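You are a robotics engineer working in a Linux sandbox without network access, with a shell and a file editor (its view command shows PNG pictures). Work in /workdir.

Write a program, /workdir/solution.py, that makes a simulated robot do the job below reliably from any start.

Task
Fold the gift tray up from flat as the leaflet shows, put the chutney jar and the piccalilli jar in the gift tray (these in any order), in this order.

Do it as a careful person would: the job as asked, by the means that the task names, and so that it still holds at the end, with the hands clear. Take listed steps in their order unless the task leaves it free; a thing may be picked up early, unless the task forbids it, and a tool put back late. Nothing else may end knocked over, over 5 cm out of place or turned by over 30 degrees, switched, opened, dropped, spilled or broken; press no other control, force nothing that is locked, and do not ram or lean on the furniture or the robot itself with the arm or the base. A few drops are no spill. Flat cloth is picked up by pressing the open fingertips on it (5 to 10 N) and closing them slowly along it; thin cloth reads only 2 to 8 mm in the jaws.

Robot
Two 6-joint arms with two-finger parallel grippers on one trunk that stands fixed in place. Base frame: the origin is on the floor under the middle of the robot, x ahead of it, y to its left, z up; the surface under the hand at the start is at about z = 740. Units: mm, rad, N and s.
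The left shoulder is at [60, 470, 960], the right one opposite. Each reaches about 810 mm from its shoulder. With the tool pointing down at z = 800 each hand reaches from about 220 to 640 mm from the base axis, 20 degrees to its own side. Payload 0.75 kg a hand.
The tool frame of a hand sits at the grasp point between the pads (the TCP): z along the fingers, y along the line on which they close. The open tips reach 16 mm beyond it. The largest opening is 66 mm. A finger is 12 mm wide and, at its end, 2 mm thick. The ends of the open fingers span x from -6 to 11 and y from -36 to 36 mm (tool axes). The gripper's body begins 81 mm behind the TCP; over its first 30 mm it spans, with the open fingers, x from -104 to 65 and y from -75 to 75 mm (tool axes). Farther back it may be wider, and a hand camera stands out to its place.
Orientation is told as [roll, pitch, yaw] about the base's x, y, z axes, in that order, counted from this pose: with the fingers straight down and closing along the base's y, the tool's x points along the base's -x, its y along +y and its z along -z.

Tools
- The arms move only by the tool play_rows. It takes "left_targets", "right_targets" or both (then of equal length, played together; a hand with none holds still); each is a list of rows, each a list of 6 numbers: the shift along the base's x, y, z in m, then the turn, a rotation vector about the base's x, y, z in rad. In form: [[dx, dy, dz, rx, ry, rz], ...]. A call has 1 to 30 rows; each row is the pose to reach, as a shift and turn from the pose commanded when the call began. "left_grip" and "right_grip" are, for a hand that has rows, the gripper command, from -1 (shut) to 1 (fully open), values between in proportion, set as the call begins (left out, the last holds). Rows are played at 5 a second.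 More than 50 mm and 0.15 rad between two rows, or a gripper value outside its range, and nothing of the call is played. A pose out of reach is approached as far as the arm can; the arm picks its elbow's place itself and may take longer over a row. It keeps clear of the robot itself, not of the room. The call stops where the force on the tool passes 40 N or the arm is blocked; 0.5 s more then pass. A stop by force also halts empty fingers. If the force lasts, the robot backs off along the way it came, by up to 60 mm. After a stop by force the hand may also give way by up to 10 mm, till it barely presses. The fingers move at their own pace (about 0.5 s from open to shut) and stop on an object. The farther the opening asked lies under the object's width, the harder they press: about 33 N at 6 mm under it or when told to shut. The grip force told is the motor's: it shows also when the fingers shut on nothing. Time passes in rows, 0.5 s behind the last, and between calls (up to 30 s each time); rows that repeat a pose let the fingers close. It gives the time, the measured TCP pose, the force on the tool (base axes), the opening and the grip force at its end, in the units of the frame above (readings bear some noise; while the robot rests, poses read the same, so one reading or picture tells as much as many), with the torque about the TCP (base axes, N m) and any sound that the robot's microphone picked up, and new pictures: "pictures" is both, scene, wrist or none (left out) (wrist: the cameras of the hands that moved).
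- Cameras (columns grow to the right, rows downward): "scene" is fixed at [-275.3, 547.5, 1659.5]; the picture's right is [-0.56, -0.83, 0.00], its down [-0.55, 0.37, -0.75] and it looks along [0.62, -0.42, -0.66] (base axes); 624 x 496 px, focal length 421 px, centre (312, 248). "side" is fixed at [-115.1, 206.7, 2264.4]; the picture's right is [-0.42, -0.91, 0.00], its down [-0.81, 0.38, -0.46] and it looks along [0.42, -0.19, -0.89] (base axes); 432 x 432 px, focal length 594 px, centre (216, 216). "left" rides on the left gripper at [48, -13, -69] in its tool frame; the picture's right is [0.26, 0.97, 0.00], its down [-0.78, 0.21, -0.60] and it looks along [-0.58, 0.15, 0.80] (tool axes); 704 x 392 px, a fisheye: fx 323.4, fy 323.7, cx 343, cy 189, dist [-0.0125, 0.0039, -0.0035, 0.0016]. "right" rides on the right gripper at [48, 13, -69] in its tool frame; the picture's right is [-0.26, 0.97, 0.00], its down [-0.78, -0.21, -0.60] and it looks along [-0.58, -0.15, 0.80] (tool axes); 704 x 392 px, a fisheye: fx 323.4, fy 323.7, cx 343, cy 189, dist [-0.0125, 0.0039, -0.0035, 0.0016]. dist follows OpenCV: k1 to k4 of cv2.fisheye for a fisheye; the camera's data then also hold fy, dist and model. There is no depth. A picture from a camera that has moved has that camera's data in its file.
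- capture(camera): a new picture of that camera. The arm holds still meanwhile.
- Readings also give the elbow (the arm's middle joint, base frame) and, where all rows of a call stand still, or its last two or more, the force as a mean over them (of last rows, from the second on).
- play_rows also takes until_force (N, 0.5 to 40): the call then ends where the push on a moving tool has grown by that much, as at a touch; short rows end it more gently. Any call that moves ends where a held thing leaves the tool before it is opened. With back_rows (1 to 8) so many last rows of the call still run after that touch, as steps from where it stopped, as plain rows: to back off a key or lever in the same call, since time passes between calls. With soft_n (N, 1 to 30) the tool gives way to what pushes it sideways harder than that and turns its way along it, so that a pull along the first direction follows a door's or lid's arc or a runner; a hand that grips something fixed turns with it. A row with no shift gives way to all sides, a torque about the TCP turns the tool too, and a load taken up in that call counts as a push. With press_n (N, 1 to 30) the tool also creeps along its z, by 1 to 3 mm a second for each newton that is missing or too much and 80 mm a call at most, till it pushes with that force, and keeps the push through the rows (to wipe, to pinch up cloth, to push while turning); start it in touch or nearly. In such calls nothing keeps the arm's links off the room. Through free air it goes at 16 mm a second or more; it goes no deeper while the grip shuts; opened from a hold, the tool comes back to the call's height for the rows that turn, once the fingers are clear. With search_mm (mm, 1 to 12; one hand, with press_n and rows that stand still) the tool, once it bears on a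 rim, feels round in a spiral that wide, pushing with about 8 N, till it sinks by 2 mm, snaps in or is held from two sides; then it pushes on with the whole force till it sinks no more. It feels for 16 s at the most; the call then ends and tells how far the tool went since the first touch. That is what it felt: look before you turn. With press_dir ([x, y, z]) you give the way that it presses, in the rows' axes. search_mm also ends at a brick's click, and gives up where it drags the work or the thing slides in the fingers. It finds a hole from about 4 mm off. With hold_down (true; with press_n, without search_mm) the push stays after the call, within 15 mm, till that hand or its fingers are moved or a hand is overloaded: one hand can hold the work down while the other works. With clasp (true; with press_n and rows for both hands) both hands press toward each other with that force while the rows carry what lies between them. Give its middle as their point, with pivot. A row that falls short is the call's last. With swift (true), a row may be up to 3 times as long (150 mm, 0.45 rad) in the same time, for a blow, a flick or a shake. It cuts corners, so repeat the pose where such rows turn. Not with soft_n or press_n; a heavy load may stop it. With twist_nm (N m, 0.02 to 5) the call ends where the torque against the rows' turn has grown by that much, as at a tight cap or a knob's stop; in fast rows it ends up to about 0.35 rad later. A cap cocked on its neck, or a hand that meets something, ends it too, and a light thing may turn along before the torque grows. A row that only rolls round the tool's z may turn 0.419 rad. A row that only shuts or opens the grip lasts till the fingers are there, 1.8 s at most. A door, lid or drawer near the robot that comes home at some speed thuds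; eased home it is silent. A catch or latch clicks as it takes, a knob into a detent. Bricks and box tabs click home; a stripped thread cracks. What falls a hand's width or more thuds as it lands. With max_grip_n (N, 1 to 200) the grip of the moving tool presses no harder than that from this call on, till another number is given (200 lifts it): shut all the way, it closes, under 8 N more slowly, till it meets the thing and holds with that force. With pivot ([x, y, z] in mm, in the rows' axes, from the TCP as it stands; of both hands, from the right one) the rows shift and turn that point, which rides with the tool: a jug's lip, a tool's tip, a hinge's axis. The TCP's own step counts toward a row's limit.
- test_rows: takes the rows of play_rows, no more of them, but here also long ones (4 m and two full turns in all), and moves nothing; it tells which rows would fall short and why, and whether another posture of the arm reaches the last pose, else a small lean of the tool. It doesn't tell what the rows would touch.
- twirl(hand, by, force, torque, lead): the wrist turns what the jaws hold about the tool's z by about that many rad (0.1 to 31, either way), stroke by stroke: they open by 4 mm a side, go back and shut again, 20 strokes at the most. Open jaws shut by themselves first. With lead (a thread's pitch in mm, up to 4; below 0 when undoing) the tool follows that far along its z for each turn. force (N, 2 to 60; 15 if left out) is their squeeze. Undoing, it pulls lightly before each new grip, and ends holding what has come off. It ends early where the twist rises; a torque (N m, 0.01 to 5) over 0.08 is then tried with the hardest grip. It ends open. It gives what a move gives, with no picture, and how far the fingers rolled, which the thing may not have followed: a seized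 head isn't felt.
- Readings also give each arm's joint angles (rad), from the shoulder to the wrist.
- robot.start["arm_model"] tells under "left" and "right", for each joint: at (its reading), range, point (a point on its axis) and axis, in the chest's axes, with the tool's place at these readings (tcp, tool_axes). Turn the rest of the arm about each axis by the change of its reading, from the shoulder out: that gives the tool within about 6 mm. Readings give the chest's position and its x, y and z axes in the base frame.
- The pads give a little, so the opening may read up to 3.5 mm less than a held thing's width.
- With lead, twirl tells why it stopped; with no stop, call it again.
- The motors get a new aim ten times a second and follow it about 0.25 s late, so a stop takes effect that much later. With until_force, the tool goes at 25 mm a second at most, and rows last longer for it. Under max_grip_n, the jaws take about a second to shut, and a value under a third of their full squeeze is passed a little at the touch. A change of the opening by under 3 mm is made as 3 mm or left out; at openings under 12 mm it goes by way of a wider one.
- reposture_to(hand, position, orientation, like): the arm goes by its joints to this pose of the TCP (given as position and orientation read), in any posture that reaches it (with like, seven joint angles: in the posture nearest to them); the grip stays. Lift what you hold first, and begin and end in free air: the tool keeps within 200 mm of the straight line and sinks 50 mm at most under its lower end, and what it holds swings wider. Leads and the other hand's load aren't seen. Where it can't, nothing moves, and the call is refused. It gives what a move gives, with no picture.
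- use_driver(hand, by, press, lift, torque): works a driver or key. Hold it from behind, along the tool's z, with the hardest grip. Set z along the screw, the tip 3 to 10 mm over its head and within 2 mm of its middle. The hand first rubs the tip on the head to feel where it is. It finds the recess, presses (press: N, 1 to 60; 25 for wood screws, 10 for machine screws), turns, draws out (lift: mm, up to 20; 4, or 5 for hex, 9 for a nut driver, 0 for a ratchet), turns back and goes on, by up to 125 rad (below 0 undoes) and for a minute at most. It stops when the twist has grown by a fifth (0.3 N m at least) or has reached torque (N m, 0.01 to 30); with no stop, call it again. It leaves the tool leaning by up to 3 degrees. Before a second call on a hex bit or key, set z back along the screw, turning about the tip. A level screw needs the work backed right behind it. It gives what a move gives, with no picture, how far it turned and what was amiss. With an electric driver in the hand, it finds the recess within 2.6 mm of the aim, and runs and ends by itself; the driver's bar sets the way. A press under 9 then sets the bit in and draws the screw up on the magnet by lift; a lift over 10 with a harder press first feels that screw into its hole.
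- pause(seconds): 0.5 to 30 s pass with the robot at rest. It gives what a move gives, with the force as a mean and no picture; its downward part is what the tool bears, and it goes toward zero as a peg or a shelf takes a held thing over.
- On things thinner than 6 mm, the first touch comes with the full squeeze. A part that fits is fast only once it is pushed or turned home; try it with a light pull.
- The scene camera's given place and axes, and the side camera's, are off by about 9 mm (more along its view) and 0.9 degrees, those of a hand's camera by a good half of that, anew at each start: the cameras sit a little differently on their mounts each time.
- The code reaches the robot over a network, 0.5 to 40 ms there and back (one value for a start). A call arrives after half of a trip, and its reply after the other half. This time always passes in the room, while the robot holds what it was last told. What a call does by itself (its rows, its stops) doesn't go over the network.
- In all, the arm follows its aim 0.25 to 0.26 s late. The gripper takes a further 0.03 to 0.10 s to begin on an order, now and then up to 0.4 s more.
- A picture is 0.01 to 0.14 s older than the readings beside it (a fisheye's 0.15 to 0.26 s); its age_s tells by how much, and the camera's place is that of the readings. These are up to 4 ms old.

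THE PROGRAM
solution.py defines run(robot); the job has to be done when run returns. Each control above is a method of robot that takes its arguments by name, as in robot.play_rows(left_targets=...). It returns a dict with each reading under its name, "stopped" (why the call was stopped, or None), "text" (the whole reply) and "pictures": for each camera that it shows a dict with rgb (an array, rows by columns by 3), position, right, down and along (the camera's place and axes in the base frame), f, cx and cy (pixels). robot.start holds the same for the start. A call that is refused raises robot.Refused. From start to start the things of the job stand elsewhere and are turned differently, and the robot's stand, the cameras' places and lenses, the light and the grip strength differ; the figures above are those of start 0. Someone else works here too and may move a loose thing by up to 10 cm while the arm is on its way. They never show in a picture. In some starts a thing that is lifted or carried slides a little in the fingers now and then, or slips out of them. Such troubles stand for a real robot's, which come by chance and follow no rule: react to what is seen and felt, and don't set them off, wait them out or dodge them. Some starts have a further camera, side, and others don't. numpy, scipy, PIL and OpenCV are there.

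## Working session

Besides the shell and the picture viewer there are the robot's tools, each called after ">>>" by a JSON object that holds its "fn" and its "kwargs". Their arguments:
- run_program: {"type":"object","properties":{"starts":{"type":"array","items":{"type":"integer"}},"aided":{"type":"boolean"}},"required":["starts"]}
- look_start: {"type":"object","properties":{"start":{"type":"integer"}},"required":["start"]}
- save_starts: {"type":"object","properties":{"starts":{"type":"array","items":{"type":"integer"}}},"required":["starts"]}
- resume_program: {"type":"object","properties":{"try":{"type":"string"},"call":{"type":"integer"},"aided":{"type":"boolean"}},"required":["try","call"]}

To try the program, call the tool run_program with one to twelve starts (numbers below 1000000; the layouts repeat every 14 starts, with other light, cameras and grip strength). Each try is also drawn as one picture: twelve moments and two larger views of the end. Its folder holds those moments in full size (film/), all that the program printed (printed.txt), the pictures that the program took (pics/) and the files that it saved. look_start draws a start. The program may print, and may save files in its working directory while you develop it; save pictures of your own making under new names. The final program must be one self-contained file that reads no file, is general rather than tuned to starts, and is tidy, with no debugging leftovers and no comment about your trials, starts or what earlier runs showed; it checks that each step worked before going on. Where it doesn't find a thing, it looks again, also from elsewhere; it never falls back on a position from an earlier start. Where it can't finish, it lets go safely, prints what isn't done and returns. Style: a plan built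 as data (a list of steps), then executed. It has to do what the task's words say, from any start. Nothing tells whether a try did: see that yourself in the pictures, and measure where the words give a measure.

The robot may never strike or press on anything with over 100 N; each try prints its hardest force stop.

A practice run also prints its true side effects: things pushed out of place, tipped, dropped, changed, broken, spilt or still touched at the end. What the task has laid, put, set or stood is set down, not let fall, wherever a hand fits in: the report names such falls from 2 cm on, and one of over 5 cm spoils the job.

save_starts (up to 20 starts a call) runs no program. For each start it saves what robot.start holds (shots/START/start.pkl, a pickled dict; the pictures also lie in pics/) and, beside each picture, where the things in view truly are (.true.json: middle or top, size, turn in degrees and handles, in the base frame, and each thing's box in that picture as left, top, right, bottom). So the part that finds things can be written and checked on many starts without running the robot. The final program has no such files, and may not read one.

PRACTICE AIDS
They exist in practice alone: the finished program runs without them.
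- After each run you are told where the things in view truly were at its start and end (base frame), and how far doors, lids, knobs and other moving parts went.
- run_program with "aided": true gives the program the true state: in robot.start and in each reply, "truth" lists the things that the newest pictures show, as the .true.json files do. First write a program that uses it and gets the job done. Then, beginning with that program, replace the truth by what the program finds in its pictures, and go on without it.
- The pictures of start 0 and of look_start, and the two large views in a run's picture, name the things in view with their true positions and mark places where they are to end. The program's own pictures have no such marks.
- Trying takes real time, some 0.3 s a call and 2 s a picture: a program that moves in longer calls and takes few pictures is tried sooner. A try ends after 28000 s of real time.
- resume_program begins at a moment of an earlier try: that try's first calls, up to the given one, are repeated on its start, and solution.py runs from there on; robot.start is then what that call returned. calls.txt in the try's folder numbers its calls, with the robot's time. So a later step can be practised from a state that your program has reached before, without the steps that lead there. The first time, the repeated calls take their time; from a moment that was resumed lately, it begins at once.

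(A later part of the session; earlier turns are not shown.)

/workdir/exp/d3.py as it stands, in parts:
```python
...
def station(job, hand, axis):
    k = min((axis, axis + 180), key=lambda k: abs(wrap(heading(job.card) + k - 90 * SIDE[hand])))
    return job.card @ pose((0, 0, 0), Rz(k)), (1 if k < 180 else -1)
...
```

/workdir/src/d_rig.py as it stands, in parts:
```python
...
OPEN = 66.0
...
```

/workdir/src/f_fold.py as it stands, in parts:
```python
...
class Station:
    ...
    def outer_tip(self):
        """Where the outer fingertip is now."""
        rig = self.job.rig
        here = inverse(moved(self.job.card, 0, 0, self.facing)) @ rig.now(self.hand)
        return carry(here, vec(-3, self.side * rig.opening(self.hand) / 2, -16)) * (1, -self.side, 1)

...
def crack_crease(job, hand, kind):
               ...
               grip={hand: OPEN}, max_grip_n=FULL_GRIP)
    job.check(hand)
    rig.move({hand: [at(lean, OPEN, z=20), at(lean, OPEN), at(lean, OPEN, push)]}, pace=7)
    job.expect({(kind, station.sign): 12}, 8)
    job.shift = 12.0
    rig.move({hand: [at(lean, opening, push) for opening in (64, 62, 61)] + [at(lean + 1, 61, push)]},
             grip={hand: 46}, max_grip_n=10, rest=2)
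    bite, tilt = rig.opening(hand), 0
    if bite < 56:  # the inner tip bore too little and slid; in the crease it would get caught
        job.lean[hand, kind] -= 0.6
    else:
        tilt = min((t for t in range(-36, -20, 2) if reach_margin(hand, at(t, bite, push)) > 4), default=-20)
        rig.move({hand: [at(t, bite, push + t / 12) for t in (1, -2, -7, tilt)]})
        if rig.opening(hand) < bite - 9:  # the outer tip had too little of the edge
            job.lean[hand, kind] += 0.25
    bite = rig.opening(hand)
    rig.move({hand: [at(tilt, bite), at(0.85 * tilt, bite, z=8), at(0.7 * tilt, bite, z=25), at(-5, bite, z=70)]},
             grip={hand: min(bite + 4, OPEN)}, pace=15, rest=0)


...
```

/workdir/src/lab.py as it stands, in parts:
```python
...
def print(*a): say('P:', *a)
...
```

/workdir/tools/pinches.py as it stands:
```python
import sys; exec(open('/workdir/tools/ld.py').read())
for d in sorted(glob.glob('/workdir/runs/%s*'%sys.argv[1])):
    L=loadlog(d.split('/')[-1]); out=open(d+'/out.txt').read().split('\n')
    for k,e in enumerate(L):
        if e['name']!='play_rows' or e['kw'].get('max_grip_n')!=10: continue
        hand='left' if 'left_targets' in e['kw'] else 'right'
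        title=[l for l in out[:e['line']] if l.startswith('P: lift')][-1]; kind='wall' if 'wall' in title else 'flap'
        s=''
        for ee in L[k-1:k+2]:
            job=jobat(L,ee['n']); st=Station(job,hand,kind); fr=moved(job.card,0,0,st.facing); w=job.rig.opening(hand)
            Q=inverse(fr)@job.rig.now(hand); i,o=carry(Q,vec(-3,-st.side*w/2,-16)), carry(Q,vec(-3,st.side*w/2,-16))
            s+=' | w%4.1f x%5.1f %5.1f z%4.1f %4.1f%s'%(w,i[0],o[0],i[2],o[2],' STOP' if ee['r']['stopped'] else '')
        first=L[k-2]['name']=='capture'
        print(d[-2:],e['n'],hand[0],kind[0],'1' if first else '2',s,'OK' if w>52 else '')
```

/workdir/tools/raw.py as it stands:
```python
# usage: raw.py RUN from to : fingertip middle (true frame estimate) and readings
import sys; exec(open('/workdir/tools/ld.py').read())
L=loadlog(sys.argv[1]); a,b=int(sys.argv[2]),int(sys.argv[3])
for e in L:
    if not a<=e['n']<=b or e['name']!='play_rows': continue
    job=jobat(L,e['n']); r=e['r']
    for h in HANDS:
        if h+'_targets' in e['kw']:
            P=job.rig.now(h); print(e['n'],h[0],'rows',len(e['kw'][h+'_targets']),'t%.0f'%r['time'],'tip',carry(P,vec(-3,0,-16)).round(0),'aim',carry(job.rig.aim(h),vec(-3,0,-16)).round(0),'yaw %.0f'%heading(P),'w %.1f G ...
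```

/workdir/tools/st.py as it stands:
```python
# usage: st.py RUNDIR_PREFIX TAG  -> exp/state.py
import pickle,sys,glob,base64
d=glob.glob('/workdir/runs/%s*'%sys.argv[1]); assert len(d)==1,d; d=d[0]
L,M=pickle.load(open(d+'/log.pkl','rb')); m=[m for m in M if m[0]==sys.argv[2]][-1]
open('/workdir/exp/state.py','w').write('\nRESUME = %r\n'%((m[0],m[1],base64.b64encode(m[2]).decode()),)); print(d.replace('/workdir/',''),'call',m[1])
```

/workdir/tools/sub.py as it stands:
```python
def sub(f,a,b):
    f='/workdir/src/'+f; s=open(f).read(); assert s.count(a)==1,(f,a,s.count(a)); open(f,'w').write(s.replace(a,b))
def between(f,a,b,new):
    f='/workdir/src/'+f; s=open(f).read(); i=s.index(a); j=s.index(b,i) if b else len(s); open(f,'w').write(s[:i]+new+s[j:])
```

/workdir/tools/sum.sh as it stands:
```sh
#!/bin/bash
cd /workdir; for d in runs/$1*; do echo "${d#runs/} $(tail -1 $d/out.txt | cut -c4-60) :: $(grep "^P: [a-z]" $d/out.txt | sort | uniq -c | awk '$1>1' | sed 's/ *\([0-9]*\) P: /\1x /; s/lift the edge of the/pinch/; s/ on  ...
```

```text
truly, at the end (base frame, mm): gift tray middle [378.0, 2.0, 741.0], turned 89.0 degrees; chutney jar middle [378.0, 37.0, 764.0], turned 42.0 degrees; gift tray inside top [374.0, 2.0, 742.0], turned 89.0 degrees; piccalilli jar middle [377.0, -35.0, 764.0], turned -93.0 degrees; gift tray right wall top middle [379.0, 85.0, 793.0], turned to 88.9 degrees (shut 90.0, open 0.0); gift tray left wall top middle [377.0, -82.0, 793.0], turned to 88.5 degrees (shut 90.0, open 0.0); gift tray right outer wall middle [379.0, 88.0, 767.0], turned to 89.5 degrees (shut 90.0, open 0.0); gift tray right inner wall middle [379.0, 83.0, 767.0], turned to 91.5 degrees (shut 90.0, open 0.0); gift tray left outer wall middle [377.0, -84.0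, 767.0], turned to 89.5 degrees (shut 90.0, open 0.0); gift tray left inner wall middle [377.0, -80.0, 768.0], turned to 91.6 degrees (shut 90.0, open 0.0); gift tray right back ear middle [347.0, 86.0, 766.0], turned to 89.5 degrees (shut 90.0, open 0.0); gift tray right front ear middle [411.0, 85.0, 766.0], turned to 89.5 degrees (shut 90.0, open 0.0); gift tray left back ear middle [345.0, -82.0, 766.0], turned to 89.5 degrees (shut 90.0, open 0.0); gift tray left front ear middle [409.0, -82.0, 766.0], turned to 89.5 degrees (shut 90.0, open 0.0); gift tray back wall middle [322.0, 2.0, 767.0], turned to 89.3 degrees (shut 90.0, open 0.0); gift tray front wall middle [434.0, 1.0, 767.0], turned to 89.3 degrees (shut 90.0, open 0.0)
truly, parts that move: gift tray right back ear turns from 90 (shut) to 0 (open) degrees: -0 at the start, -25.4 to 157.8 on the way, 89.5 at the end; gift tray right wall top turns from 90 (shut) to 0 (open) degrees: -0 at the start, -0 to 103.9 on the way, 88.9 at the end; gift tray right inner wall turns from 90 (shut) to 0 (open) degrees: -0 at the start, -0.3 to 106.3 on the way, 91.5 at the end; gift tray right outer wall turns from 90 (shut) to 0 (open) degrees: 0 at the start, -0.2 to 90.6 on the way, 89.5 at the end; gift tray left front ear turns from 90 (shut) to 0 (open) degrees: -0 at the start, -22.9 to 158.3 on the way, 89.5 at the end; gift tray left wall top turns from 90 (shut) to 0 (open) degrees: -0 at the start, -0 to 103.6 on the way, 88.5 at the end; gift tray left outer wall turns from 90 (shut) to 0 (open) degrees: 0 at the start, -0.2 to 90.6 on the way, 89.5 at the end; gift tray left inner wall turns from 90 (shut) to 0 (open) degrees: -0 at the start, -1 to 105.8 on the way, 91.6 at the end
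P: The tray is folded and holds both jars.

start 81: the program ran to its end; ended at 608 s after 256 calls; force stops 2, the hardest at 40 N; side effects: none; picture: runs/036_start81/film.png
truly, at the start (base frame, mm): gift tray middle [401.0, -32.0, 741.0], turned 16.0 degrees; chutney jar middle [456.0, 213.0, 762.0], turned 161.0 degrees; gift tray inside top [400.0, -28.0, 742.0], turned 16.0 degrees; piccalilli jar middle [236.0, -280.0, 762.0], turned -87.0 degrees; gift tray left front ear middle [320.0, -139.0, 741.0], turned to -0.0 degrees (shut 90.0, open 0.0); gift tray front wall middle [424.0, -111.0, 741.0], turned to -0.0 degrees (shut 90.0, open 0.0); gift tray left outer wall middle [294.0, -63.0, 741.0], turned to 0.0 degrees (shut 90.0, open 0.0); gift tray left wall top middle [267.0, -71.0, 741.0], turned to -0.0 degrees (shut 90.0, open 0.0); gift tray left inner wall middle [240.0, -78.0, 741.0], turned to -0.0 degrees (shut 90.0, open 0.0); gift tray right front ear middle [527.0, -79.0, 741.0], turned to -0.0 degrees (shut 90.0, open 0.0); gift tray left back ear middle [276.0, 16.0, 741.0], turned to 0.0 degrees (shut 90.0, open 0.0); gift tray back wall middle [379.0, 47.0, 741.0], turned to -0.0 degrees (shut 90.0, open 0.0); gift tray right outer wall middle [509.0, -1.0, 741.0], turned to 0.0 degrees (shut 90.0, open 0.0); gift tray right wall top middle [536.0, 7.0, 741.0], turned to -0.0 degrees (shut 90.0, open 0.0); gift tray right back ear middle [483.0, 76.0, 741.0], turned to -0.0 degrees (shut 90.0, open 0.0); gift tray right inner wall middle [563.0, 15.0, 741.0], turned to -0.0 degrees (shut 90.0, open 0.0)
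truly, at the end (base frame, mm): gift tray middle [375.0, -5.0, 741.0], turned -92.0 degrees; chutney jar middle [378.0, 27.0, 764.0], turned 79.0 degrees; gift tray inside top [379.0, -5.0, 742.0], turned -92.0 degrees; piccalilli jar middle [371.0, -44.0, 764.0], turned -179.0 degrees; gift tray right wall top middle [372.0, -89.0, 793.0], turned to 89.4 degrees (shut 90.0, open 0.0); gift tray left wall top middle [377.0, 79.0, 793.0], turned to 91.0 degrees (shut 90.0, open 0.0); gift tray right outer wall middle [372.0, -91.0, 767.0], turned to 89.5 degrees (shut 90.0, open 0.0); gift tray right inner wall middle [372.0, -86.0, 767.0], turned to 90.7 degrees (shut 90.0, open 0.0); gift tray right back ear middle [404.0, -89.0, 766.0], turned to 89.5 degrees (shut 90.0, open 0.0); gift tray right front ear middle [340.0, -87.0, 766.0], turned to 89.5 degrees (shut 90.0, open 0.0); gift tray left outer wall middle [377.0, 81.0, 767.0], turned to 89.5 degrees (shut 90.0, open 0.0); gift tray left inner wall middle [377.0, 77.0, 767.0], turned to 89.4 degrees (shut 90.0, open 0.0); gift tray left front ear middle [345.0, 80.0, 766.0], turned to 89.5 degrees (shut 90.0, open 0.0); gift tray left back ear middle [409.0, 78.0, 766.0], turned to 89.5 degrees (shut 90.0, open 0.0); gift tray back wall middle [431.0, -7.0, 767.0], turned to 89.4 degrees (shut 90.0, open 0.0); gift tray front wall middle [318.0, -3.0, 767.0], turned to 89.1 degrees (shut 90.0, open 0.0)
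truly, parts that move: gift tray left front ear turns from 90 (shut) to 0 (open) degrees: -0 at the start, -17.2 to 155.5 on the way, 89.5 at the end; gift tray front wall turns from 90 (shut) to 0 (open) degrees: -0 at the start, -0.1 to 145.3 on the way, 89.1 at the end; gift tray left outer wall turns from 90 (shut) to 0 (open) degrees: 0 at the start, -0.2 to 90.6 on the way, 89.5 at the end; gift tray left wall top turns from 90 (shut) to 0 (open) degrees: -0 at the start, -0 to 103.5 on the way, 91 at the end; gift tray left inner wall turns from 90 (shut) to 0 (open) degrees: -0 at the start, -0.1 to 105.3 on the way, 89.4 at the end; gift tray right front ear turns from 90 (shut) to 0 (open) degrees: -0 at the start, -17.2 to 158.6 on the way, 89.5 at the end; gift tray left back ear turns from 90 (shut) to 0 (open) degrees: 0 at the start, -27.7 to 158.9 on the way, 89.5 at the end; gift tray back wall turns from 90 (shut) to 0 (open) degrees: -0 at the start, -0.1 to 149.9 on the way, 89.4 at the end
P: The tray is folded and holds both jars.

start 82: the program ran to its end; ended at 587 s after 249 calls; force stops 0; side effects: none; picture: runs/036_start82/film.png
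truly, at the start (base frame, mm): gift tray middle [429.0, -76.0, 741.0], turned 133.0 degrees; chutney jar middle [446.0, 249.0, 762.0], turned 146.0 degrees; gift tray inside top [426.0, -78.0, 742.0], turned 133.0 degrees; piccalilli jar middle [391.0, -287.0, 762.0], turned -11.0 degrees; gift tray right inner wall middle [314.0, 47.0, 741.0], turned to -0.0 degrees (shut 90.0, open 0.0); gift tray right wall top middle [333.0, 27.0, 741.0], turned to -0.0 degrees (shut 90.0, open 0.0); gift tray right outer wall middle [352.0, 6.0, 741.0], turned to 0.0 degrees (shut 90.0, open 0.0); gift tray right front ear middle [414.0, 58.0, 741.0], turned to -0.0 degrees (shut 90.0, open 0.0); gift tray right back ear middle [296.0, -52.0, 741.0], turned to -0.0 degrees (shut 90.0, open 0.0); gift tray front wall middle [489.0, -20.0, 741.0], turned to -0.0 degrees (shut 90.0, open 0.0); gift tray back wall middle [369.0, -132.0, 741.0], turned to -0.0 degrees (shut 90.0, open 0.0); gift tray left front ear middle [561.0, -100.0, 741.0], turned to -0.0 degrees (shut 90.0, open 0.0); gift tray left outer wall middle [505.0, -158.0, 741.0], turned to 0.0 degrees (shut 90.0, open 0.0); gift tray left back ear middle [443.0, -209.0, 741.0], turned to 0.0 degrees (shut 90.0, open 0.0); gift tray left wall top middle [524.0, -178.0, 741.0], turned to -0.0 degrees (shut 90.0, open 0.0); gift tray left inner wall middle [543.0, -199.0, 741.0], turned to -0.0 degrees (shut 90.0, open 0.0)
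truly, at the end (base frame, mm): gift tray middle [384.0, -4.0, 741.0], turned 90.0 degrees; chutney jar middle [383.0, 30.0, 764.0], turned 62.0 degrees; piccalilli jar middle [380.0, -39.0, 764.0], turned 69.0 degrees; gift tray left wall top middle [384.0, -88.0, 793.0], turned to 89.1 degrees (shut 90.0, open 0.0); gift tray right wall top middle [384.0, 80.0, 793.0], turned to 89.8 degrees (shut 90.0, open 0.0); gift tray left outer wall middle [384.0, -90.0, 767.0], turned to 89.5 degrees (shut 90.0, open 0.0); gift tray left inner wall middle [384.0, -85.0, 767.0], turned to 91.0 degrees (shut 90.0, open 0.0); gift tray left back ear middle [352.0, -87.0, 765.0], turned to 89.5 degrees (shut 90.0, open 0.0); gift tray left front ear middle [415.0, -88.0, 765.0], turned to 89.5 degrees (shut 90.0, open 0.0); gift tray right outer wall middle [384.0, 82.0, 767.0], turned to 89.5 degrees (shut 90.0, open 0.0); gift tray right inner wall middle [384.0, 78.0, 767.0], turned to 90.6 degrees (shut 90.0, open 0.0); gift tray right back ear middle [353.0, 80.0, 765.0], turned to 89.5 degrees (shut 90.0, open 0.0); gift tray right front ear middle [416.0, 80.0, 765.0], turned to 89.5 degrees (shut 90.0, open 0.0); gift tray back wall middle [328.0, -4.0, 767.0], turned to 89.7 degrees (shut 90.0, open 0.0); gift tray front wall middle [440.0, -4.0, 767.0], turned to 89.9 degrees (shut 90.0, open 0.0)
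truly, parts that move: gift tray right inner wall turns from 90 (shut) to 0 (open) degrees: -0 at the start, -0.5 to 107.4 on the way, 90.6 at the end; gift tray right wall top turns from 90 (shut) to 0 (open) degrees: -0 at the start, -0 to 103.6 on the way, 89.8 at the end; gift tray right outer wall turns from 90 (shut) to 0 (open) degrees: 0 at the start, -0.2 to 90.6 on the way, 89.5 at the end; gift tray right front ear turns from 90 (shut) to 0 (open) degrees: -0 at the start, -28 to 159.4 on the way, 89.5 at the end; gift tray right back ear turns from 90 (shut) to 0 (open) degrees: -0 at the start, -30.1 to 160.5 on the way, 89.5 at the end; gift tray front wall turns from 90 (shut) to 0 (open) degrees: -0 at the start, -0.1 to 150 on the way, 89.9 at the end; gift tray back wall turns from 90 (shut) to 0 (open) degrees: -0 at the start, -0.1 to 150.4 on the way, 89.7 at the end; gift tray left front ear turns from 90 (shut) to 0 (open) degrees: -0 at the start, -28 to 154.7 on the way, 89.5 at the end
P: The tray is folded and holds both jars.

start 83: the program ran to its end; ended at 590 s after 244 calls; force stops 0; side effects: none; picture: runs/036_start83/film.png
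truly, at the start (base frame, mm): gift tray middle [499.0, 17.0, 741.0], turned -71.0 degrees; chutney jar middle [514.0, 251.0, 762.0], turned -79.0 degrees; gift tray inside top [503.0, 18.0, 742.0], turned -71.0 degrees; piccalilli jar middle [313.0, -286.0, 762.0], turned -16.0 degrees; gift tray left front ear middle [388.0, 94.0, 741.0], turned to -0.0 degrees (shut 90.0, open 0.0); gift tray right front ear middle [458.0, -111.0, 741.0], turned to -0.0 degrees (shut 90.0, open 0.0); gift tray left wall top middle [454.0, 150.0, 741.0], turned to -0.0 degrees (shut 90.0, open 0.0); gift tray left inner wall middle [445.0, 176.0, 741.0], turned to -0.0 degrees (shut 90.0, open 0.0); gift tray left outer wall middle [463.0, 123.0, 741.0], turned to 0.0 degrees (shut 90.0, open 0.0); gift tray front wall middle [421.0, -9.0, 741.0], turned to -0.0 degrees (shut 90.0, open 0.0); gift tray right outer wall middle [535.0, -89.0, 741.0], turned to 0.0 degrees (shut 90.0, open 0.0); gift tray right wall top middle [544.0, -116.0, 741.0], turned to -0.0 degrees (shut 90.0, open 0.0); gift tray left back ear middle [541.0, 145.0, 741.0], turned to 0.0 degrees (shut 90.0, open 0.0); gift tray right inner wall middle [553.0, -142.0, 741.0], turned to -0.0 degrees (shut 90.0, open 0.0); gift tray back wall middle [577.0, 43.0, 741.0], turned to -0.0 degrees (shut 90.0, open 0.0); gift tray right back ear middle [610.0, -59.0, 741.0], turned to -0.0 degrees (shut 90.0, open 0.0)
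truly, at the end (base frame, mm): gift tray middle [379.0, -7.0, 741.0], turned 90.0 degrees; chutney jar middle [376.0, 29.0, 764.0], turned -168.0 degrees; gift tray inside top [375.0, -7.0, 742.0], turned 90.0 degrees; piccalilli jar middle [374.0, -44.0, 764.0], turned 38.0 degrees; gift tray left wall top middle [378.0, -91.0, 793.0], turned to 89.0 degrees (shut 90.0, open 0.0); gift tray right wall top middle [379.0, 77.0, 793.0], turned to 88.8 degrees (shut 90.0, open 0.0); gift tray left outer wall middle [378.0, -93.0, 767.0], turned to 89.5 degrees (shut 90.0, open 0.0); gift tray left inner wall middle [378.0, -88.0, 767.0], turned to 91.0 degrees (shut 90.0, open 0.0); gift tray left back ear middle [346.0, -91.0, 766.0], turned to 89.5 degrees (shut 90.0, open 0.0); gift tray left front ear middle [410.0, -91.0, 765.0], turned to 89.5 degrees (shut 90.0, open 0.0); gift tray right outer wall middle [379.0, 79.0, 767.0], turned to 89.5 degrees (shut 90.0, open 0.0); gift tray right inner wall middle [379.0, 74.0, 767.0], turned to 91.6 degrees (shut 90.0, open 0.0); gift tray right back ear middle [347.0, 76.0, 766.0], turned to 89.5 degrees (shut 90.0, open 0.0); gift tray right front ear middle [410.0, 76.0, 765.0], turned to 89.5 degrees (shut 90.0, open 0.0); gift tray back wall middle [322.0, -7.0, 767.0], turned to 89.1 degrees (shut 90.0, open 0.0); gift tray front wall middle [434.0, -7.0, 767.0], turned to 90.3 degrees (shut 90.0, open 0.0)
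truly, parts that move: gift tray left front ear turns from 90 (shut) to 0 (open) degrees: -0 at the start, -32.3 to 159.3 on the way, 89.5 at the end; gift tray right front ear turns from 90 (shut) to 0 (open) degrees: -0 at the start, -32.3 to 159.4 on the way, 89.5 at the end; gift tray left wall top turns from 90 (shut) to 0 (open) degrees: -0 at the start, -0 to 103.4 on the way, 89 at the end; gift tray left inner wall turns from 90 (shut) to 0 (open) degrees: -0 at the start, -0.8 to 99.4 on the way, 91 at the end; gift tray left outer wall turns from 90 (shut) to 0 (open) degrees: 0 at the start, -0.2 to 90.6 on the way, 89.5 at the end; gift tray front wall turns from 90 (shut) to 0 (open) degrees: -0 at the start, -0 to 150.9 on the way, 90.3 at the end; gift tray right outer wall turns from 90 (shut) to 0 (open) degrees: 0 at the start, -0.2 to 90.6 on the way, 89.5 at the end; gift tray right wall top turns from 90 (shut) to 0 (open) degrees: -0 at the start, -0 to 103.5 on the way, 88.8 at the end
P: The tray is folded and holds both jars.

start 84: the program ran to its end; ended at 601 s after 247 calls; force stops 0; side effects: none; picture: runs/036_start84/film.png
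truly, at the start (base frame, mm): gift tray middle [451.0, -65.0, 741.0], turned 98.0 degrees; chutney jar middle [680.0, 243.0, 762.0], turned 179.0 degrees; gift tray inside top [447.0, -65.0, 742.0], turned 98.0 degrees; piccalilli jar middle [333.0, -403.0, 762.0], turned -117.0 degrees; gift tray left back ear middle [385.0, -182.0, 741.0], turned to 0.0 degrees (shut 90.0, open 0.0); gift tray left wall top middle [469.0, -204.0, 741.0], turned to -0.0 degrees (shut 90.0, open 0.0); gift tray left inner wall middle [473.0, -232.0, 741.0], turned to -0.0 degrees (shut 90.0, open 0.0); gift tray left outer wall middle [466.0, -176.0, 741.0], turned to 0.0 degrees (shut 90.0, open 0.0); gift tray back wall middle [370.0, -76.0, 741.0], turned to -0.0 degrees (shut 90.0, open 0.0); gift tray left front ear middle [545.0, -161.0, 741.0], turned to -0.0 degrees (shut 90.0, open 0.0); gift tray front wall middle [532.0, -54.0, 741.0], turned to -0.0 degrees (shut 90.0, open 0.0); gift tray right back ear middle [357.0, 32.0, 741.0], turned to -0.0 degrees (shut 90.0, open 0.0); gift tray right outer wall middle [436.0, 46.0, 741.0], turned to 0.0 degrees (shut 90.0, open 0.0); gift tray right wall top middle [433.0, 74.0, 741.0], turned to -0.0 degrees (shut 90.0, open 0.0); gift tray right front ear middle [517.0, 53.0, 741.0], turned to -0.0 degrees (shut 90.0, open 0.0); gift tray right inner wall middle [429.0, 102.0, 741.0], turned to -0.0 degrees (shut 90.0, open 0.0)
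truly, at the end (base frame, mm): gift tray middle [381.0, 3.0, 741.0], turned -90.0 degrees; chutney jar middle [378.0, 40.0, 764.0], turned 94.0 degrees; gift tray inside top [385.0, 3.0, 742.0], turned -90.0 degrees; piccalilli jar middle [378.0, -31.0, 764.0], turned -42.0 degrees; gift tray right wall top middle [382.0, -81.0, 793.0], turned to 88.1 degrees (shut 90.0, open 0.0); gift tray left wall top middle [381.0, 87.0, 793.0], turned to 88.9 degrees (shut 90.0, open 0.0); gift tray right outer wall middle [382.0, -83.0, 767.0], turned to 89.5 degrees (shut 90.0, open 0.0); gift tray right inner wall middle [382.0, -79.0, 768.0], turned to 92.0 degrees (shut 90.0, open 0.0); gift tray right front ear middle [350.0, -81.0, 766.0], turned to 89.5 degrees (shut 90.0, open 0.0); gift tray right back ear middle [413.0, -81.0, 765.0], turned to 89.5 degrees (shut 90.0, open 0.0); gift tray left outer wall middle [381.0, 89.0, 767.0], turned to 89.5 degrees (shut 90.0, open 0.0); gift tray left inner wall middle [381.0, 84.0, 767.0], turned to 91.6 degrees (shut 90.0, open 0.0); gift tray left front ear middle [349.0, 86.0, 766.0], turned to 89.5 degrees (shut 90.0, open 0.0); gift tray left back ear middle [413.0, 86.0, 765.0], turned to 89.5 degrees (shut 90.0, open 0.0); gift tray back wall middle [438.0, 3.0, 767.0], turned to 89.7 degrees (shut 90.0, open 0.0); gift tray front wall middle [325.0, 3.0, 767.0], turned to 89.2 degrees (shut 90.0, open 0.0)
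truly, parts that move: gift tray left back ear turns from 90 (shut) to 0 (open) degrees: 0 at the start, -27.7 to 157.3 on the way, 89.5 at the end; gift tray left wall top turns from 90 (shut) to 0 (open) degrees: -0 at the start, -0 to 103.1 on the way, 88.9 at the end; gift tray left inner wall turns from 90 (shut) to 0 (open) degrees: -0 at the start, -0.7 to 106.7 on the way, 91.6 at the end; gift tray left outer wall turns from 90 (shut) to 0 (open) degrees: 0 at the start, -0.2 to 90.5 on the way, 89.5 at the end; gift tray back wall turns from 90 (shut) to 0 (open) degrees: -0 at the start, -0.1 to 149.6 on the way, 89.7 at the end; gift tray left front ear turns from 90 (shut) to 0 (open) degrees: -0 at the start, -23.7 to 155 on the way, 89.5 at the end; gift tray front wall turns from 90 (shut) to 0 (open) degrees: -0 at the start, -0 to 147.4 on the way, 89.2 at the end; gift tray right back ear turns from 90 (shut) to 0 (open) degrees: -0 at the start, -27.7 to 158.6 on the way, 89.5 at the end
P: The tray is folded and holds both jars.

start 85: the program ran to its end; ended at 584 s after 247 calls; force stops 1, the hardest at 40 N; side effects: none; picture: runs/036_start85/film.png
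truly, at the start (base frame, mm): gift tray middle [417.0, 4.0, 741.0], turned -123.0 degrees; chutney jar middle [358.0, 240.0, 762.0], turned -173.0 degrees; gift tray inside top [421.0, 2.0, 742.0], turned -123.0 degrees; piccalilli jar middle [450.0, -316.0, 762.0], turned 27.0 degrees; gift tray right inner wall middle [326.0, -137.0, 741.0], turned to -0.0 degrees (shut 90.0, open 0.0); gift tray right wall top middle [341.0, -114.0, 741.0], turned to -0.0 degrees (shut 90.0, open 0.0); gift tray right back ear middle [426.0, -130.0, 741.0], turned to -0.0 degrees (shut 90.0, open 0.0); gift tray right outer wall middle [356.0, -90.0, 741.0], turned to 0.0 degrees (shut 90.0, open 0.0); gift tray right front ear middle [291.0, -43.0, 741.0], turned to -0.0 degrees (shut 90.0, open 0.0); gift tray front wall middle [348.0, 49.0, 741.0], turned to -0.0 degrees (shut 90.0, open 0.0); gift tray left front ear middle [409.0, 138.0, 741.0], turned to -0.0 degrees (shut 90.0, open 0.0); gift tray back wall middle [486.0, -41.0, 741.0], turned to -0.0 degrees (shut 90.0, open 0.0); gift tray left outer wall middle [478.0, 98.0, 741.0], turned to 0.0 degrees (shut 90.0, open 0.0); gift tray left wall top middle [494.0, 121.0, 741.0], turned to -0.0 degrees (shut 90.0, open 0.0); gift tray left inner wall middle [509.0, 145.0, 741.0], turned to -0.0 degrees (shut 90.0, open 0.0); gift tray left back ear middle [544.0, 50.0, 741.0], turned to 0.0 degrees (shut 90.0, open 0.0)
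truly, at the end (base frame, mm): gift tray middle [380.0, -2.0, 741.0], turned 90.0 degrees; chutney jar middle [379.0, 33.0, 764.0], turned 102.0 degrees; gift tray inside top [376.0, -2.0, 742.0], turned 90.0 degrees; piccalilli jar middle [381.0, -38.0, 764.0], turned 113.0 degrees; gift tray left wall top middle [380.0, -86.0, 793.0], turned to 88.7 degrees (shut 90.0, open 0.0); gift tray right wall top middle [381.0, 81.0, 793.0], turned to 89.8 degrees (shut 90.0, open 0.0); gift tray left outer wall middle [380.0, -88.0, 767.0], turned to 89.5 degrees (shut 90.0, open 0.0); gift tray left inner wall middle [380.0, -84.0, 767.0], turned to 91.4 degrees (shut 90.0, open 0.0); gift tray right outer wall middle [381.0, 84.0, 767.0], turned to 89.5 degrees (shut 90.0, open 0.0); gift tray left front ear middle [412.0, -86.0, 766.0], turned to 89.5 degrees (shut 90.0, open 0.0); gift tray right inner wall middle [381.0, 79.0, 767.0], turned to 90.6 degrees (shut 90.0, open 0.0); gift tray left back ear middle [348.0, -86.0, 766.0], turned to 89.5 degrees (shut 90.0, open 0.0); gift tray right back ear middle [349.0, 82.0, 766.0], turned to 89.5 degrees (shut 90.0, open 0.0); gift tray right front ear middle [413.0, 81.0, 766.0], turned to 89.5 degrees (shut 90.0, open 0.0); gift tray front wall middle [437.0, -3.0, 767.0], turned to 89.3 degrees (shut 90.0, open 0.0); gift tray back wall middle [324.0, -2.0, 767.0], turned to 89.3 degrees (shut 90.0, open 0.0)
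truly, parts that move: gift tray right inner wall turns from 90 (shut) to 0 (open) degrees: -0 at the start, -0.4 to 105.2 on the way, 90.6 at the end; gift tray right wall top turns from 90 (shut) to 0 (open) degrees: -0 at the start, -0 to 102 on the way, 89.8 at the end; gift tray right back ear turns from 90 (shut) to 0 (open) degrees: -0 at the start, -27.7 to 159.1 on the way, 89.5 at the end; gift tray right outer wall turns from 90 (shut) to 0 (open) degrees: 0 at the start, -0.2 to 90.6 on the way, 89.5 at the end; gift tray right front ear turns from 90 (shut) to 0 (open) degrees: -0 at the start, -19.7 to 159.5 on the way, 89.5 at the end; gift tray front wall turns from 90 (shut) to 0 (open) degrees: -0 at the start, -0.1 to 146 on the way, 89.3 at the end; gift tray left front ear turns from 90 (shut) to 0 (open) degrees: -0 at the start, -19.7 to 156.2 on the way, 89.5 at the end; gift tray back wall turns from 90 (shut) to 0 (open) degrees: -0 at the start, -0 to 149.9 on the way, 89.3 at the end
P: The tray is folded and holds both jars.

start 87: the program ran to its end; ended at 591 s after 248 calls; force stops 1, the hardest at 40 N; side effects: none; picture: runs/036_start87/film.png
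truly, at the start (base frame, mm): gift tray middle [434.0, 49.0, 741.0], turned 111.0 degrees; chutney jar middle [289.0, 323.0, 762.0], turned 83.0 degrees; gift tray inside top [430.0, 48.0, 742.0], turned 111.0 degrees; piccalilli jar middle [427.0, -315.0, 762.0], turned -78.0 degrees; gift tray left back ear middle [397.0, -80.0, 741.0], turned to 0.0 degrees (shut 90.0, open 0.0); gift tray right inner wall middle [374.0, 206.0, 741.0], turned to -0.0 degrees (shut 90.0, open 0.0); gift tray right wall top middle [384.0, 180.0, 741.0], turned to -0.0 degrees (shut 90.0, open 0.0); gift tray right outer wall middle [394.0, 154.0, 741.0], turned to 0.0 degrees (shut 90.0, open 0.0); gift tray back wall middle [357.0, 20.0, 741.0], turned to -0.0 degrees (shut 90.0, open 0.0); gift tray right back ear middle [320.0, 121.0, 741.0], turned to -0.0 degrees (shut 90.0, open 0.0); gift tray left outer wall middle [473.0, -56.0, 741.0], turned to 0.0 degrees (shut 90.0, open 0.0); gift tray left wall top middle [484.0, -82.0, 741.0], turned to -0.0 degrees (shut 90.0, open 0.0); gift tray right front ear middle [471.0, 178.0, 741.0], turned to -0.0 degrees (shut 90.0, open 0.0); gift tray left inner wall middle [493.0, -108.0, 741.0], turned to -0.0 degrees (shut 90.0, open 0.0); gift tray front wall middle [510.0, 78.0, 741.0], turned to -0.0 degrees (shut 90.0, open 0.0); gift tray left front ear middle [547.0, -23.0, 741.0], turned to -0.0 degrees (shut 90.0, open 0.0)
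truly, at the end (base frame, mm): gift tray middle [376.0, -8.0, 741.0], turned -91.0 degrees; chutney jar middle [372.0, 25.0, 764.0], turned 24.0 degrees; gift tray inside top [380.0, -8.0, 742.0], turned -91.0 degrees; piccalilli jar middle [377.0, -45.0, 764.0], turned 3.0 degrees; gift tray right wall top middle [375.0, -92.0, 793.0], turned to 89.3 degrees (shut 90.0, open 0.0); gift tray left wall top middle [377.0, 76.0, 793.0], turned to 88.9 degrees (shut 90.0, open 0.0); gift tray right outer wall middle [375.0, -94.0, 767.0], turned to 89.5 degrees (shut 90.0, open 0.0); gift tray right inner wall middle [375.0, -89.0, 767.0], turned to 90.7 degrees (shut 90.0, open 0.0); gift tray right back ear middle [407.0, -92.0, 766.0], turned to 89.5 degrees (shut 90.0, open 0.0); gift tray right front ear middle [343.0, -91.0, 766.0], turned to 89.5 degrees (shut 90.0, open 0.0); gift tray left outer wall middle [377.0, 78.0, 767.0], turned to 89.5 degrees (shut 90.0, open 0.0); gift tray left inner wall middle [377.0, 73.0, 767.0], turned to 91.4 degrees (shut 90.0, open 0.0); gift tray left front ear middle [345.0, 76.0, 766.0], turned to 89.5 degrees (shut 90.0, open 0.0); gift tray left back ear middle [409.0, 75.0, 766.0], turned to 89.5 degrees (shut 90.0, open 0.0); gift tray back wall middle [432.0, -9.0, 767.0], turned to 89.3 degrees (shut 90.0, open 0.0); gift tray front wall middle [320.0, -7.0, 767.0], turned to 89.3 degrees (shut 90.0, open 0.0)
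truly, parts that move: gift tray left back ear turns from 90 (shut) to 0 (open) degrees: 0 at the start, -27.3 to 159.2 on the way, 89.5 at the end; gift tray right inner wall turns from 90 (shut) to 0 (open) degrees: -0 at the start, -0.4 to 106.5 on the way, 90.7 at the end; gift tray right wall top turns from 90 (shut) to 0 (open) degrees: -0 at the start, -0 to 101 on the way, 89.3 at the end; gift tray right outer wall turns from 90 (shut) to 0 (open) degrees: 0 at the start, -0.2 to 90.6 on the way, 89.5 at the end; gift tray back wall turns from 90 (shut) to 0 (open) degrees: -0 at the start, -0 to 148.6 on the way, 89.3 at the end; gift tray right back ear turns from 90 (shut) to 0 (open) degrees: -0 at the start, -27.3 to 159.2 on the way, 89.5 at the end; gift tray left outer wall turns from 90 (shut) to 0 (open) degrees: 0 at the start, -0.2 to 90.6 on the way, 89.5 at the end; gift tray left wall top turns from 90 (shut) to 0 (open) degrees: -0 at the start, -0 to 103 on the way, 88.9 at the end
P: The tray is folded and holds both jars.
```

```bash
cd /workdir
tools/sum.sh 036; cut -c1-150 runs/036_start76/out.txt | head -60; python3 tools/pinches.py 036_start76
```

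```text
036_start75 The tray is folded and holds both jars. :: 3x turn right hand;
036_start76 Not done: lift the edge of the long wall on the right; ra :: 10x pinch long wall right;2x turn right hand;
      29:P:   stopped in row 2 (right hand): the force on the tool passed its limit at 40 N (the readings are from a
036_start77 The tray is folded and holds both jars. :: 2x pinch long wall left;2x pinch long wall right;3x turn right hand;
036_start78 The tray is folded and holds both jars. :: 
036_start79 The tray is folded and holds both jars. :: 3x pinch long wall left;2x pinch long wall right;2x turn right hand;
036_start80 The tray is folded and holds both jars. :: 2x pinch long wall left;4x pinch long wall right;2x turn right hand;
      31:P:   stopped in row 2 (right hand): the force on the tool passed its limit at 40 N (the readings are from a
036_start81 The tray is folded and holds both jars. :: 3x pinch long wall left;2x pinch long wall right;
      33:P:   stopped in row 7 (right hand): the force on the tool passed its limit at 40 N (the readings are from a
      54:P:   stopped in row 2 (left hand): the force on the tool passed its limit at 40 N (the readings are from af
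036_start82 The tray is folded and holds both jars. :: 3x turn right hand;
036_start83 The tray is folded and holds both jars. :: 2x put the left jar in the tray;2x turn right hand;
      90:P:   the fingers shut on nothing
036_start84 The tray is folded and holds both jars. :: 3x pinch long wall left;2x turn right hand;
036_start85 The tray is folded and holds both jars. :: 2x turn right hand;
      31:P:   stopped in row 1 (right hand): the force on the tool passed its limit at 40 N (the readings are from a
036_start87 The tray is folded and holds both jars. :: 2x pinch long wall right;3x turn right hand;
      25:P:   stopped in row 6 (right hand): the force on the tool passed its limit at 40 N (the readings are from a
## 0 call 0 t=0
P: find the flat tray
   offsets 2 misfit 0.45
   offsets 4 misfit 0.48
   offsets 6 misfit 0.51
   offsets 8 misfit 0.53
   L5 lr ok 264 0.99 (377 -59 157) err [ 0. -0.  0.] 
## 1 call 5 t=18
P: find the jars
   lids6 (456 256 0.48 err 5 -1) true 451,257,762 547,-341,762
   lids6 (555 -343 0.30 err 8 -2) true 451,257,762 547,-341,762
   lids7 (456 259 0.73 err 5 2) true 451,257,762 547,-341,762
   lids7 (555 -337 0.63 err 8 4) true 451,257,762 547,-341,762
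   L8 lr ok 258 1.00 (377 -59 157) err [ 0.5  0.  -0.1] 
## 2 call 8 t=32
P: clear the left jar out of the way
   lids10 (455 259 0.71 err 4 2) true 451,257,762 547,-341,762
   lids20 (431 420 0.75 err 5 2) true 426,418,762 547,-341,762
   L21 lr ok 266 1.00 (377 -59 157) err [ 0.3 -0.1 -0. ] 
## 3 call 21 t=55
## 4 call 21 t=55
P: turn a long wall to the right hand
   L26 lr ok 279 1.00 (371 12 -167) err [-0.3 -0.6 -0. ] 
P: turn a long wall to the right hand
   L31 lr ok 259 1.00 (367 -4 -152) err [ 0.3 -1.7 -0.7] 
## 5 call 31 t=77
P: lift the edge of the long wall on the right
   L33 r ok 73 0.96 (367 -4 -152) err [ 1.2 -2.2 -0.5] 
P:   stopped in row 2 (right hand): the force on the tool passed its limit at 40 N (the readings are from after the stop); the commanded pose is now t
   L39 lr ok 252 1.00 (366 -1 -152) err [ 0.7 -1.4 -0.4] 
P: lift the edge of the long wall on the right
   L41 r ok 77 1.00 (366 -1 -152) err [ 1.5 -2.3 -0.5] 
   L45 lr ok 258 1.00 (367 -2 -152) err [ 0.4 -1.1 -0.5] 
P: lift the edge of the long wall on the right
   L47 r ok 71 0.95 (367 -2 -152) err [ 0.9 -2.4 -0.5] 
   L51 lr ok 256 1.00 (367 -3 -152) err [ 0.3 -0.7 -0.4] 
P: lift the edge of the long wall on the right
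   L53 r ok 75 1.00 (367 -3 -152) err [ 0.7 -2.1 -0.4] 
   L57 lr ok 256 1.00 (368 -6 -152) err [ 0.2 -0.8 -0.2] 
P: lift the edge of the long wall on the right
   L59 r ok 72 0.97 (368 -6 -152) err [ 0.6 -2.2 -0.1] 
   L63 lr ok 256 1.00 (369 -9 -152) err [ 0.3 -0.6  0.1] 
P: lift the edge of the long wall on the right
   L65 r ok 74 1.00 (369 -9 -152) err [ 1.4 -2.   0.1] 
   L69 lr ok 256 1.00 (370 -10 -151) err [ 0.6 -0.7 -0.6] 
P: lift the edge of the long wall on the right
   L71 r ok 73 1.00 (370 -10 -151) err [ 0.9 -2.2 -0.6] 
   L75 lr ok 256 1.00 (370 -11 -151) err [-0.  -0.9 -0.5] 
P: lift the edge of the long wall on the right
   L77 r ok 73 1.00 (370 -11 -151) err [ 0.6 -2.1 -0.5] 
   L81 lr ok 256 1.00 (371 -10 -151) err [ 1.4 -0.5 -0.5] 
P: lift the edge of the long wall on the right
   L83 r ok 71 1.00 (371 -10 -151) err [ 1.5 -1.8 -0.4] 
   L87 lr ok 257 1.00 (371 -12 -151) err [ 0.  -0.4 -0.2] 
P: lift the edge of the long wall on the right
   L89 r ok 72 1.00 (371 -12 -151) err [ 1.1 -1.8 -0.2] 
   L93 lr ok 258 1.00 (372 -14 -151) err [ 0.4 -1.2 -0. ] 
P: Not done: lift the edge of the long wall on the right; raise the long wall on the right; turn a long wall to the left hand; lift the edge of the lo
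76 35 r w 1  | w66.0 x 45.3 111.3 z 2.1  1.0 | w62.6 x 45.7 108.3 z 2.1  1.0 STOP | w63.5 x 41.9 105.4 z 5.7  4.3 OK
76 43 r w 1  | w65.3 x 41.0 106.3 z 2.1  1.7 | w50.5 x 55.9 106.4 z 2.6  1.7 | w54.7 x 42.1  96.6 z66.5 71.1 OK
76 49 r w 1  | w66.0 x 45.7 111.7 z 1.8  1.6 | w51.9 x 51.2 103.1 z 2.0  1.6 | w55.5 x 42.7  98.0 z65.8 70.8 OK
76 55 r w 1  | w65.8 x 45.8 111.5 z 2.0  2.2 | w47.9 x 49.8  97.6 z 1.9  1.7 | w52.2 x 43.1  95.1 z65.7 70.2 OK
76 61 r w 1  | w66.0 x 45.1 111.1 z 1.9  3.0 | w46.3 x 48.6  94.9 z 1.8  1.8 | w50.3 x 43.2  93.3 z64.9 69.7 
76 67 r w 1  | w66.0 x 46.4 112.4 z 1.8  4.0 | w46.6 x 48.7  95.3 z 1.9  2.5 | w50.6 x 42.5  92.9 z66.6 71.2 
76 73 r w 1  | w65.7 x 46.8 112.5 z 2.1  4.6 | w46.6 x 47.6  94.2 z 2.0  3.0 | w50.6 x 43.3  93.7 z65.1 69.8 
76 79 r w 1  | w65.5 x 47.1 112.5 z 1.9  5.1 | w47.4 x 47.3  94.7 z 2.0  3.4 | w51.4 x 42.7  93.9 z65.1 69.7 
76 85 r w 1  | w66.0 x 45.9 111.8 z 2.0  5.9 | w46.3 x 48.5  94.8 z 2.0  3.6 | w50.3 x 42.7  92.8 z66.0 70.4 
76 91 r w 1  | w65.8 x 46.8 112.4 z 2.0  6.4 | w47.5 x 48.7  96.2 z 1.9  4.1 | w51.5 x 43.0  94.3 z67.3 72.0 
```

```bash
cd /workdir && (python3 tools/pinches.py 034; python3 tools/pinches.py 035; python3 tools/pinches.py 036) > exp/pinch_all.txt; python3 - <<'EOF'
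import re,numpy as np
rows=[]
for l in open('/workdir/exp/pinch_all.txt'):
    p=l.split('|'); head=p[0].split()
    v=[[float(x) for x in re.findall(r'-?\d+\.\d',q)] for q in p[1:4]]
    if head[0]=='76': continue
    edge=108 if head[3]=='w' else 193.1
    rows.append((head[0],head[1],head[2],head[3],v[0][2]-edge,v[0][3]-v[0][4],v[1][0],v[1][2]-edge,v[1][1]-v[0][1],v[2][0],'STOP' in l))
print(len(rows))
for r in rows:
    if r[6]<57: print('%s %s %s %s land %.1f dz %.1f bite %.1f outer %.1f innerslide %.1f end %.1f %s'%r)
for kind in 'wf':
  for lo,hi in ((-9,.55),(.55,.85),(.85,1.05),(1.05,1.25),(1.25,9)):
    s=[r for r in rows if r[3]==kind and lo<=r[5]<hi]
    print(kind,lo,hi,len(s),'slid',sum(r[6]<56 for r in s),'slipoff',sum(r[6]>=56 and r[9]<r[6]-9 for r in s),'stop',sum(r[10] for r in s))
EOF
```

```text
169
42 45 r w land 3.5 dz 1.3 bite 49.3 outer 1.0 innerslide 13.5 end 53.1 False
43 108 r f land 2.8 dz 1.7 bite 52.5 outer 1.2 innerslide 11.4 end 56.3 False
43 121 l f land 3.4 dz 1.5 bite 51.8 outer 0.8 innerslide 10.7 end 56.0 False
44 64 r w land 2.0 dz 1.8 bite 50.0 outer 1.7 innerslide 15.1 end 54.2 False
44 70 r w land 3.1 dz 1.8 bite 55.3 outer -0.1 innerslide 7.3 end 51.7 True
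44 83 r w land 1.6 dz 1.8 bite 53.5 outer 0.7 innerslide 10.9 end 57.2 False
44 121 l w land 4.2 dz 1.6 bite 55.8 outer -0.1 innerslide 6.0 end 54.4 True
44 129 l w land 3.1 dz 1.8 bite 53.8 outer 1.0 innerslide 7.8 end 58.1 False
44 160 r f land 2.7 dz 1.8 bite 54.2 outer 1.4 innerslide 9.6 end 58.0 False
44 173 l f land 5.1 dz 1.3 bite 56.5 outer -0.6 innerslide 3.8 end 52.7 False
46 102 l f land 2.7 dz 1.8 bite 51.6 outer 0.8 innerslide 11.3 end 55.7 False
46 108 l f land 1.5 dz 1.7 bite 56.9 outer 0.9 innerslide 7.5 end 53.5 False
48 92 r f land 2.4 dz 2.4 bite 51.7 outer 2.0 innerslide 12.9 end 55.4 False
48 105 l f land 3.8 dz 1.4 bite 55.2 outer 0.7 innerslide 7.1 end 52.5 False
49 114 r f land 3.6 dz 1.9 bite 51.3 outer 0.9 innerslide 11.2 end 55.4 False
49 127 l f land 4.7 dz 1.4 bite 54.1 outer -0.3 innerslide 7.0 end 58.1 False
51 54 l w land 2.5 dz 1.5 bite 51.1 outer 1.5 innerslide 13.4 end 55.1 False
51 67 l w land 5.4 dz 0.9 bite 54.8 outer -0.2 innerslide 5.6 end 58.5 False
53 91 r f land 3.7 dz 1.6 bite 55.9 outer 1.0 innerslide 6.7 end 52.8 False
53 98 l f land 4.6 dz 2.0 bite 53.8 outer 1.8 innerslide 8.8 end 58.1 False
53 104 l f land 5.7 dz 1.4 bite 56.4 outer -0.2 innerslide 3.5 end 53.8 False
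61 100 l w land 3.7 dz 1.2 bite 51.8 outer 0.3 innerslide 10.7 end 55.7 False
61 139 l f land 3.4 dz 1.3 bite 56.0 outer 0.3 innerslide 6.5 end 53.4 False
68 59 r w land 3.7 dz 1.4 bite 56.2 outer 0.4 innerslide 6.5 end 53.0 False
68 117 l f land 5.1 dz 0.9 bite 55.8 outer -0.4 innerslide 4.6 end 59.7 False
71 51 r w land 3.8 dz 1.0 bite 52.8 outer 0.2 innerslide 9.6 end 57.2 False
71 99 l w land 2.3 dz 1.3 bite 56.0 outer -0.3 innerslide 7.4 end 57.2 True
75 105 r f land 4.6 dz 1.0 bite 56.4 outer -1.2 innerslide 3.9 end 54.1 False
79 55 l w land 4.4 dz 1.1 bite 55.5 outer 0.7 innerslide 6.7 end 59.5 False
79 100 l f land 2.5 dz 1.3 bite 56.5 outer 1.0 innerslide 7.2 end 53.2 False
82 103 r f land 1.8 dz 1.7 bite 56.9 outer 0.1 innerslide 7.3 end 53.5 False
84 37 r w land 5.8 dz 0.9 bite 56.2 outer 1.0 innerslide 5.0 end 51.5 False
84 70 l w land 4.7 dz 1.3 bite 54.2 outer 0.2 innerslide 7.2 end 58.1 False
84 101 r f land 5.1 dz 0.9 bite 56.2 outer 1.0 innerslide 5.6 end 53.0 False
w -9 0.55 4 slid 0 slipoff 1 stop 0
w 0.55 0.85 12 slid 0 slipoff 4 stop 0
w 0.85 1.05 26 slid 2 slipoff 13 stop 3
w 1.05 1.25 26 slid 2 slipoff 13 stop 2
w 1.25 9 38 slid 8 slipoff 6 stop 3
f -9 0.55 5 slid 0 slipoff 0 stop 0
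f 0.55 0.85 8 slid 0 slipoff 0 stop 0
f 0.85 1.05 10 slid 1 slipoff 0 stop 0
f 1.05 1.25 13 slid 0 slipoff 0 stop 0
f 1.25 9 27 slid 10 slipoff 0 stop 0
```

```bash
cd /workdir && python3 - <<'EOF'
exec(open('tools/sub.py').read())
sub('f_fold.py','''    if bite < 56:  # the inner tip bore too little and slid; in the crease it would get caught
        job.lean[hand, kind] -= 0.6
''','''    if station.outer_tip()[0] < edge - 3:  # the outer tip rode over the edge
        job.lean[hand, kind] += 0.5
    elif bite < 56:  # the inner tip bore too little and slid; in the crease it would get caught
        job.lean[hand, kind] -= 0.4
''')
sub('f_fold.py','grip={hand: min(bite + 4, OPEN)}, pace=15','grip={hand: min(bite + 2, OPEN)}, pace=15')
EOF
python3 tools/raw.py 036_start80 34 72 | grep -B2 -A1 stopped | cut -c1-120;  python3 tools/raw.py 036_start85 34 72 | grep -B2 -A1 stopped | cut -c1-120; tools/st.py 036_start80 5; cat tools/mk.sh; cat exp/state.py | cut -c1-60
```

```text
44 r rows 9 t101 tip [373. -81. 763.] aim [375. -79. 764.] yaw 28 w 66.0 G 0 F [1. 2. 2.]  
46 r rows 9 t103 tip [374. -80. 742.] aim [372. -95. 722.] yaw 28 w 66.0 G 0 F [-1.  1. 23.]  
47 r rows 6 t104 tip [374. -79. 742.] aim [371. -93. 722.] yaw 29 w 62.9 G 0 F [-2. -0. -0.] stopped in row 2 (right han
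48 r rows 2 t105 tip [375. -77. 744.] aim [374. -79. 744.] yaw 29 w 62.9 G 0 F [ 5.  5. -2.]  
47 r rows 6 t102 tip [378. -81. 743.] aim [375. -94. 721.] yaw 30 w 60.3 G 8 F [-3. -0. 18.]  
48 r rows 8 t104 tip [376. -75. 760.] aim [356. -71. 736.] yaw 28 w 56.7 G 8 F [ -2. -10.  25.]  
49 r rows 8 t105 tip [376. -76. 762.] aim [377. -76. 812.] yaw 28 w 60.5 G 0 F [-3. -5.  3.] stopped in row 1 (right han
50 r rows 2 t106 tip [376. -75. 762.] aim [376. -76. 764.] yaw 28 w 60.7 G 0 F [ 1.  2. -1.]  
#!/bin/bash
# usage: mk.sh [exp/state.py] exp/eN.py   (development build)
cd /workdir; cat src/[a-k]_*.py src/lab.py "$@" > solution.py; python3 -m py_compile solution.py && echo built

RESUME = ('pinch left', 251, 'gASV6w8AAAAAAAB9lCiMBGNhcmSUjBbash: tools/st.py: Permission denied
```

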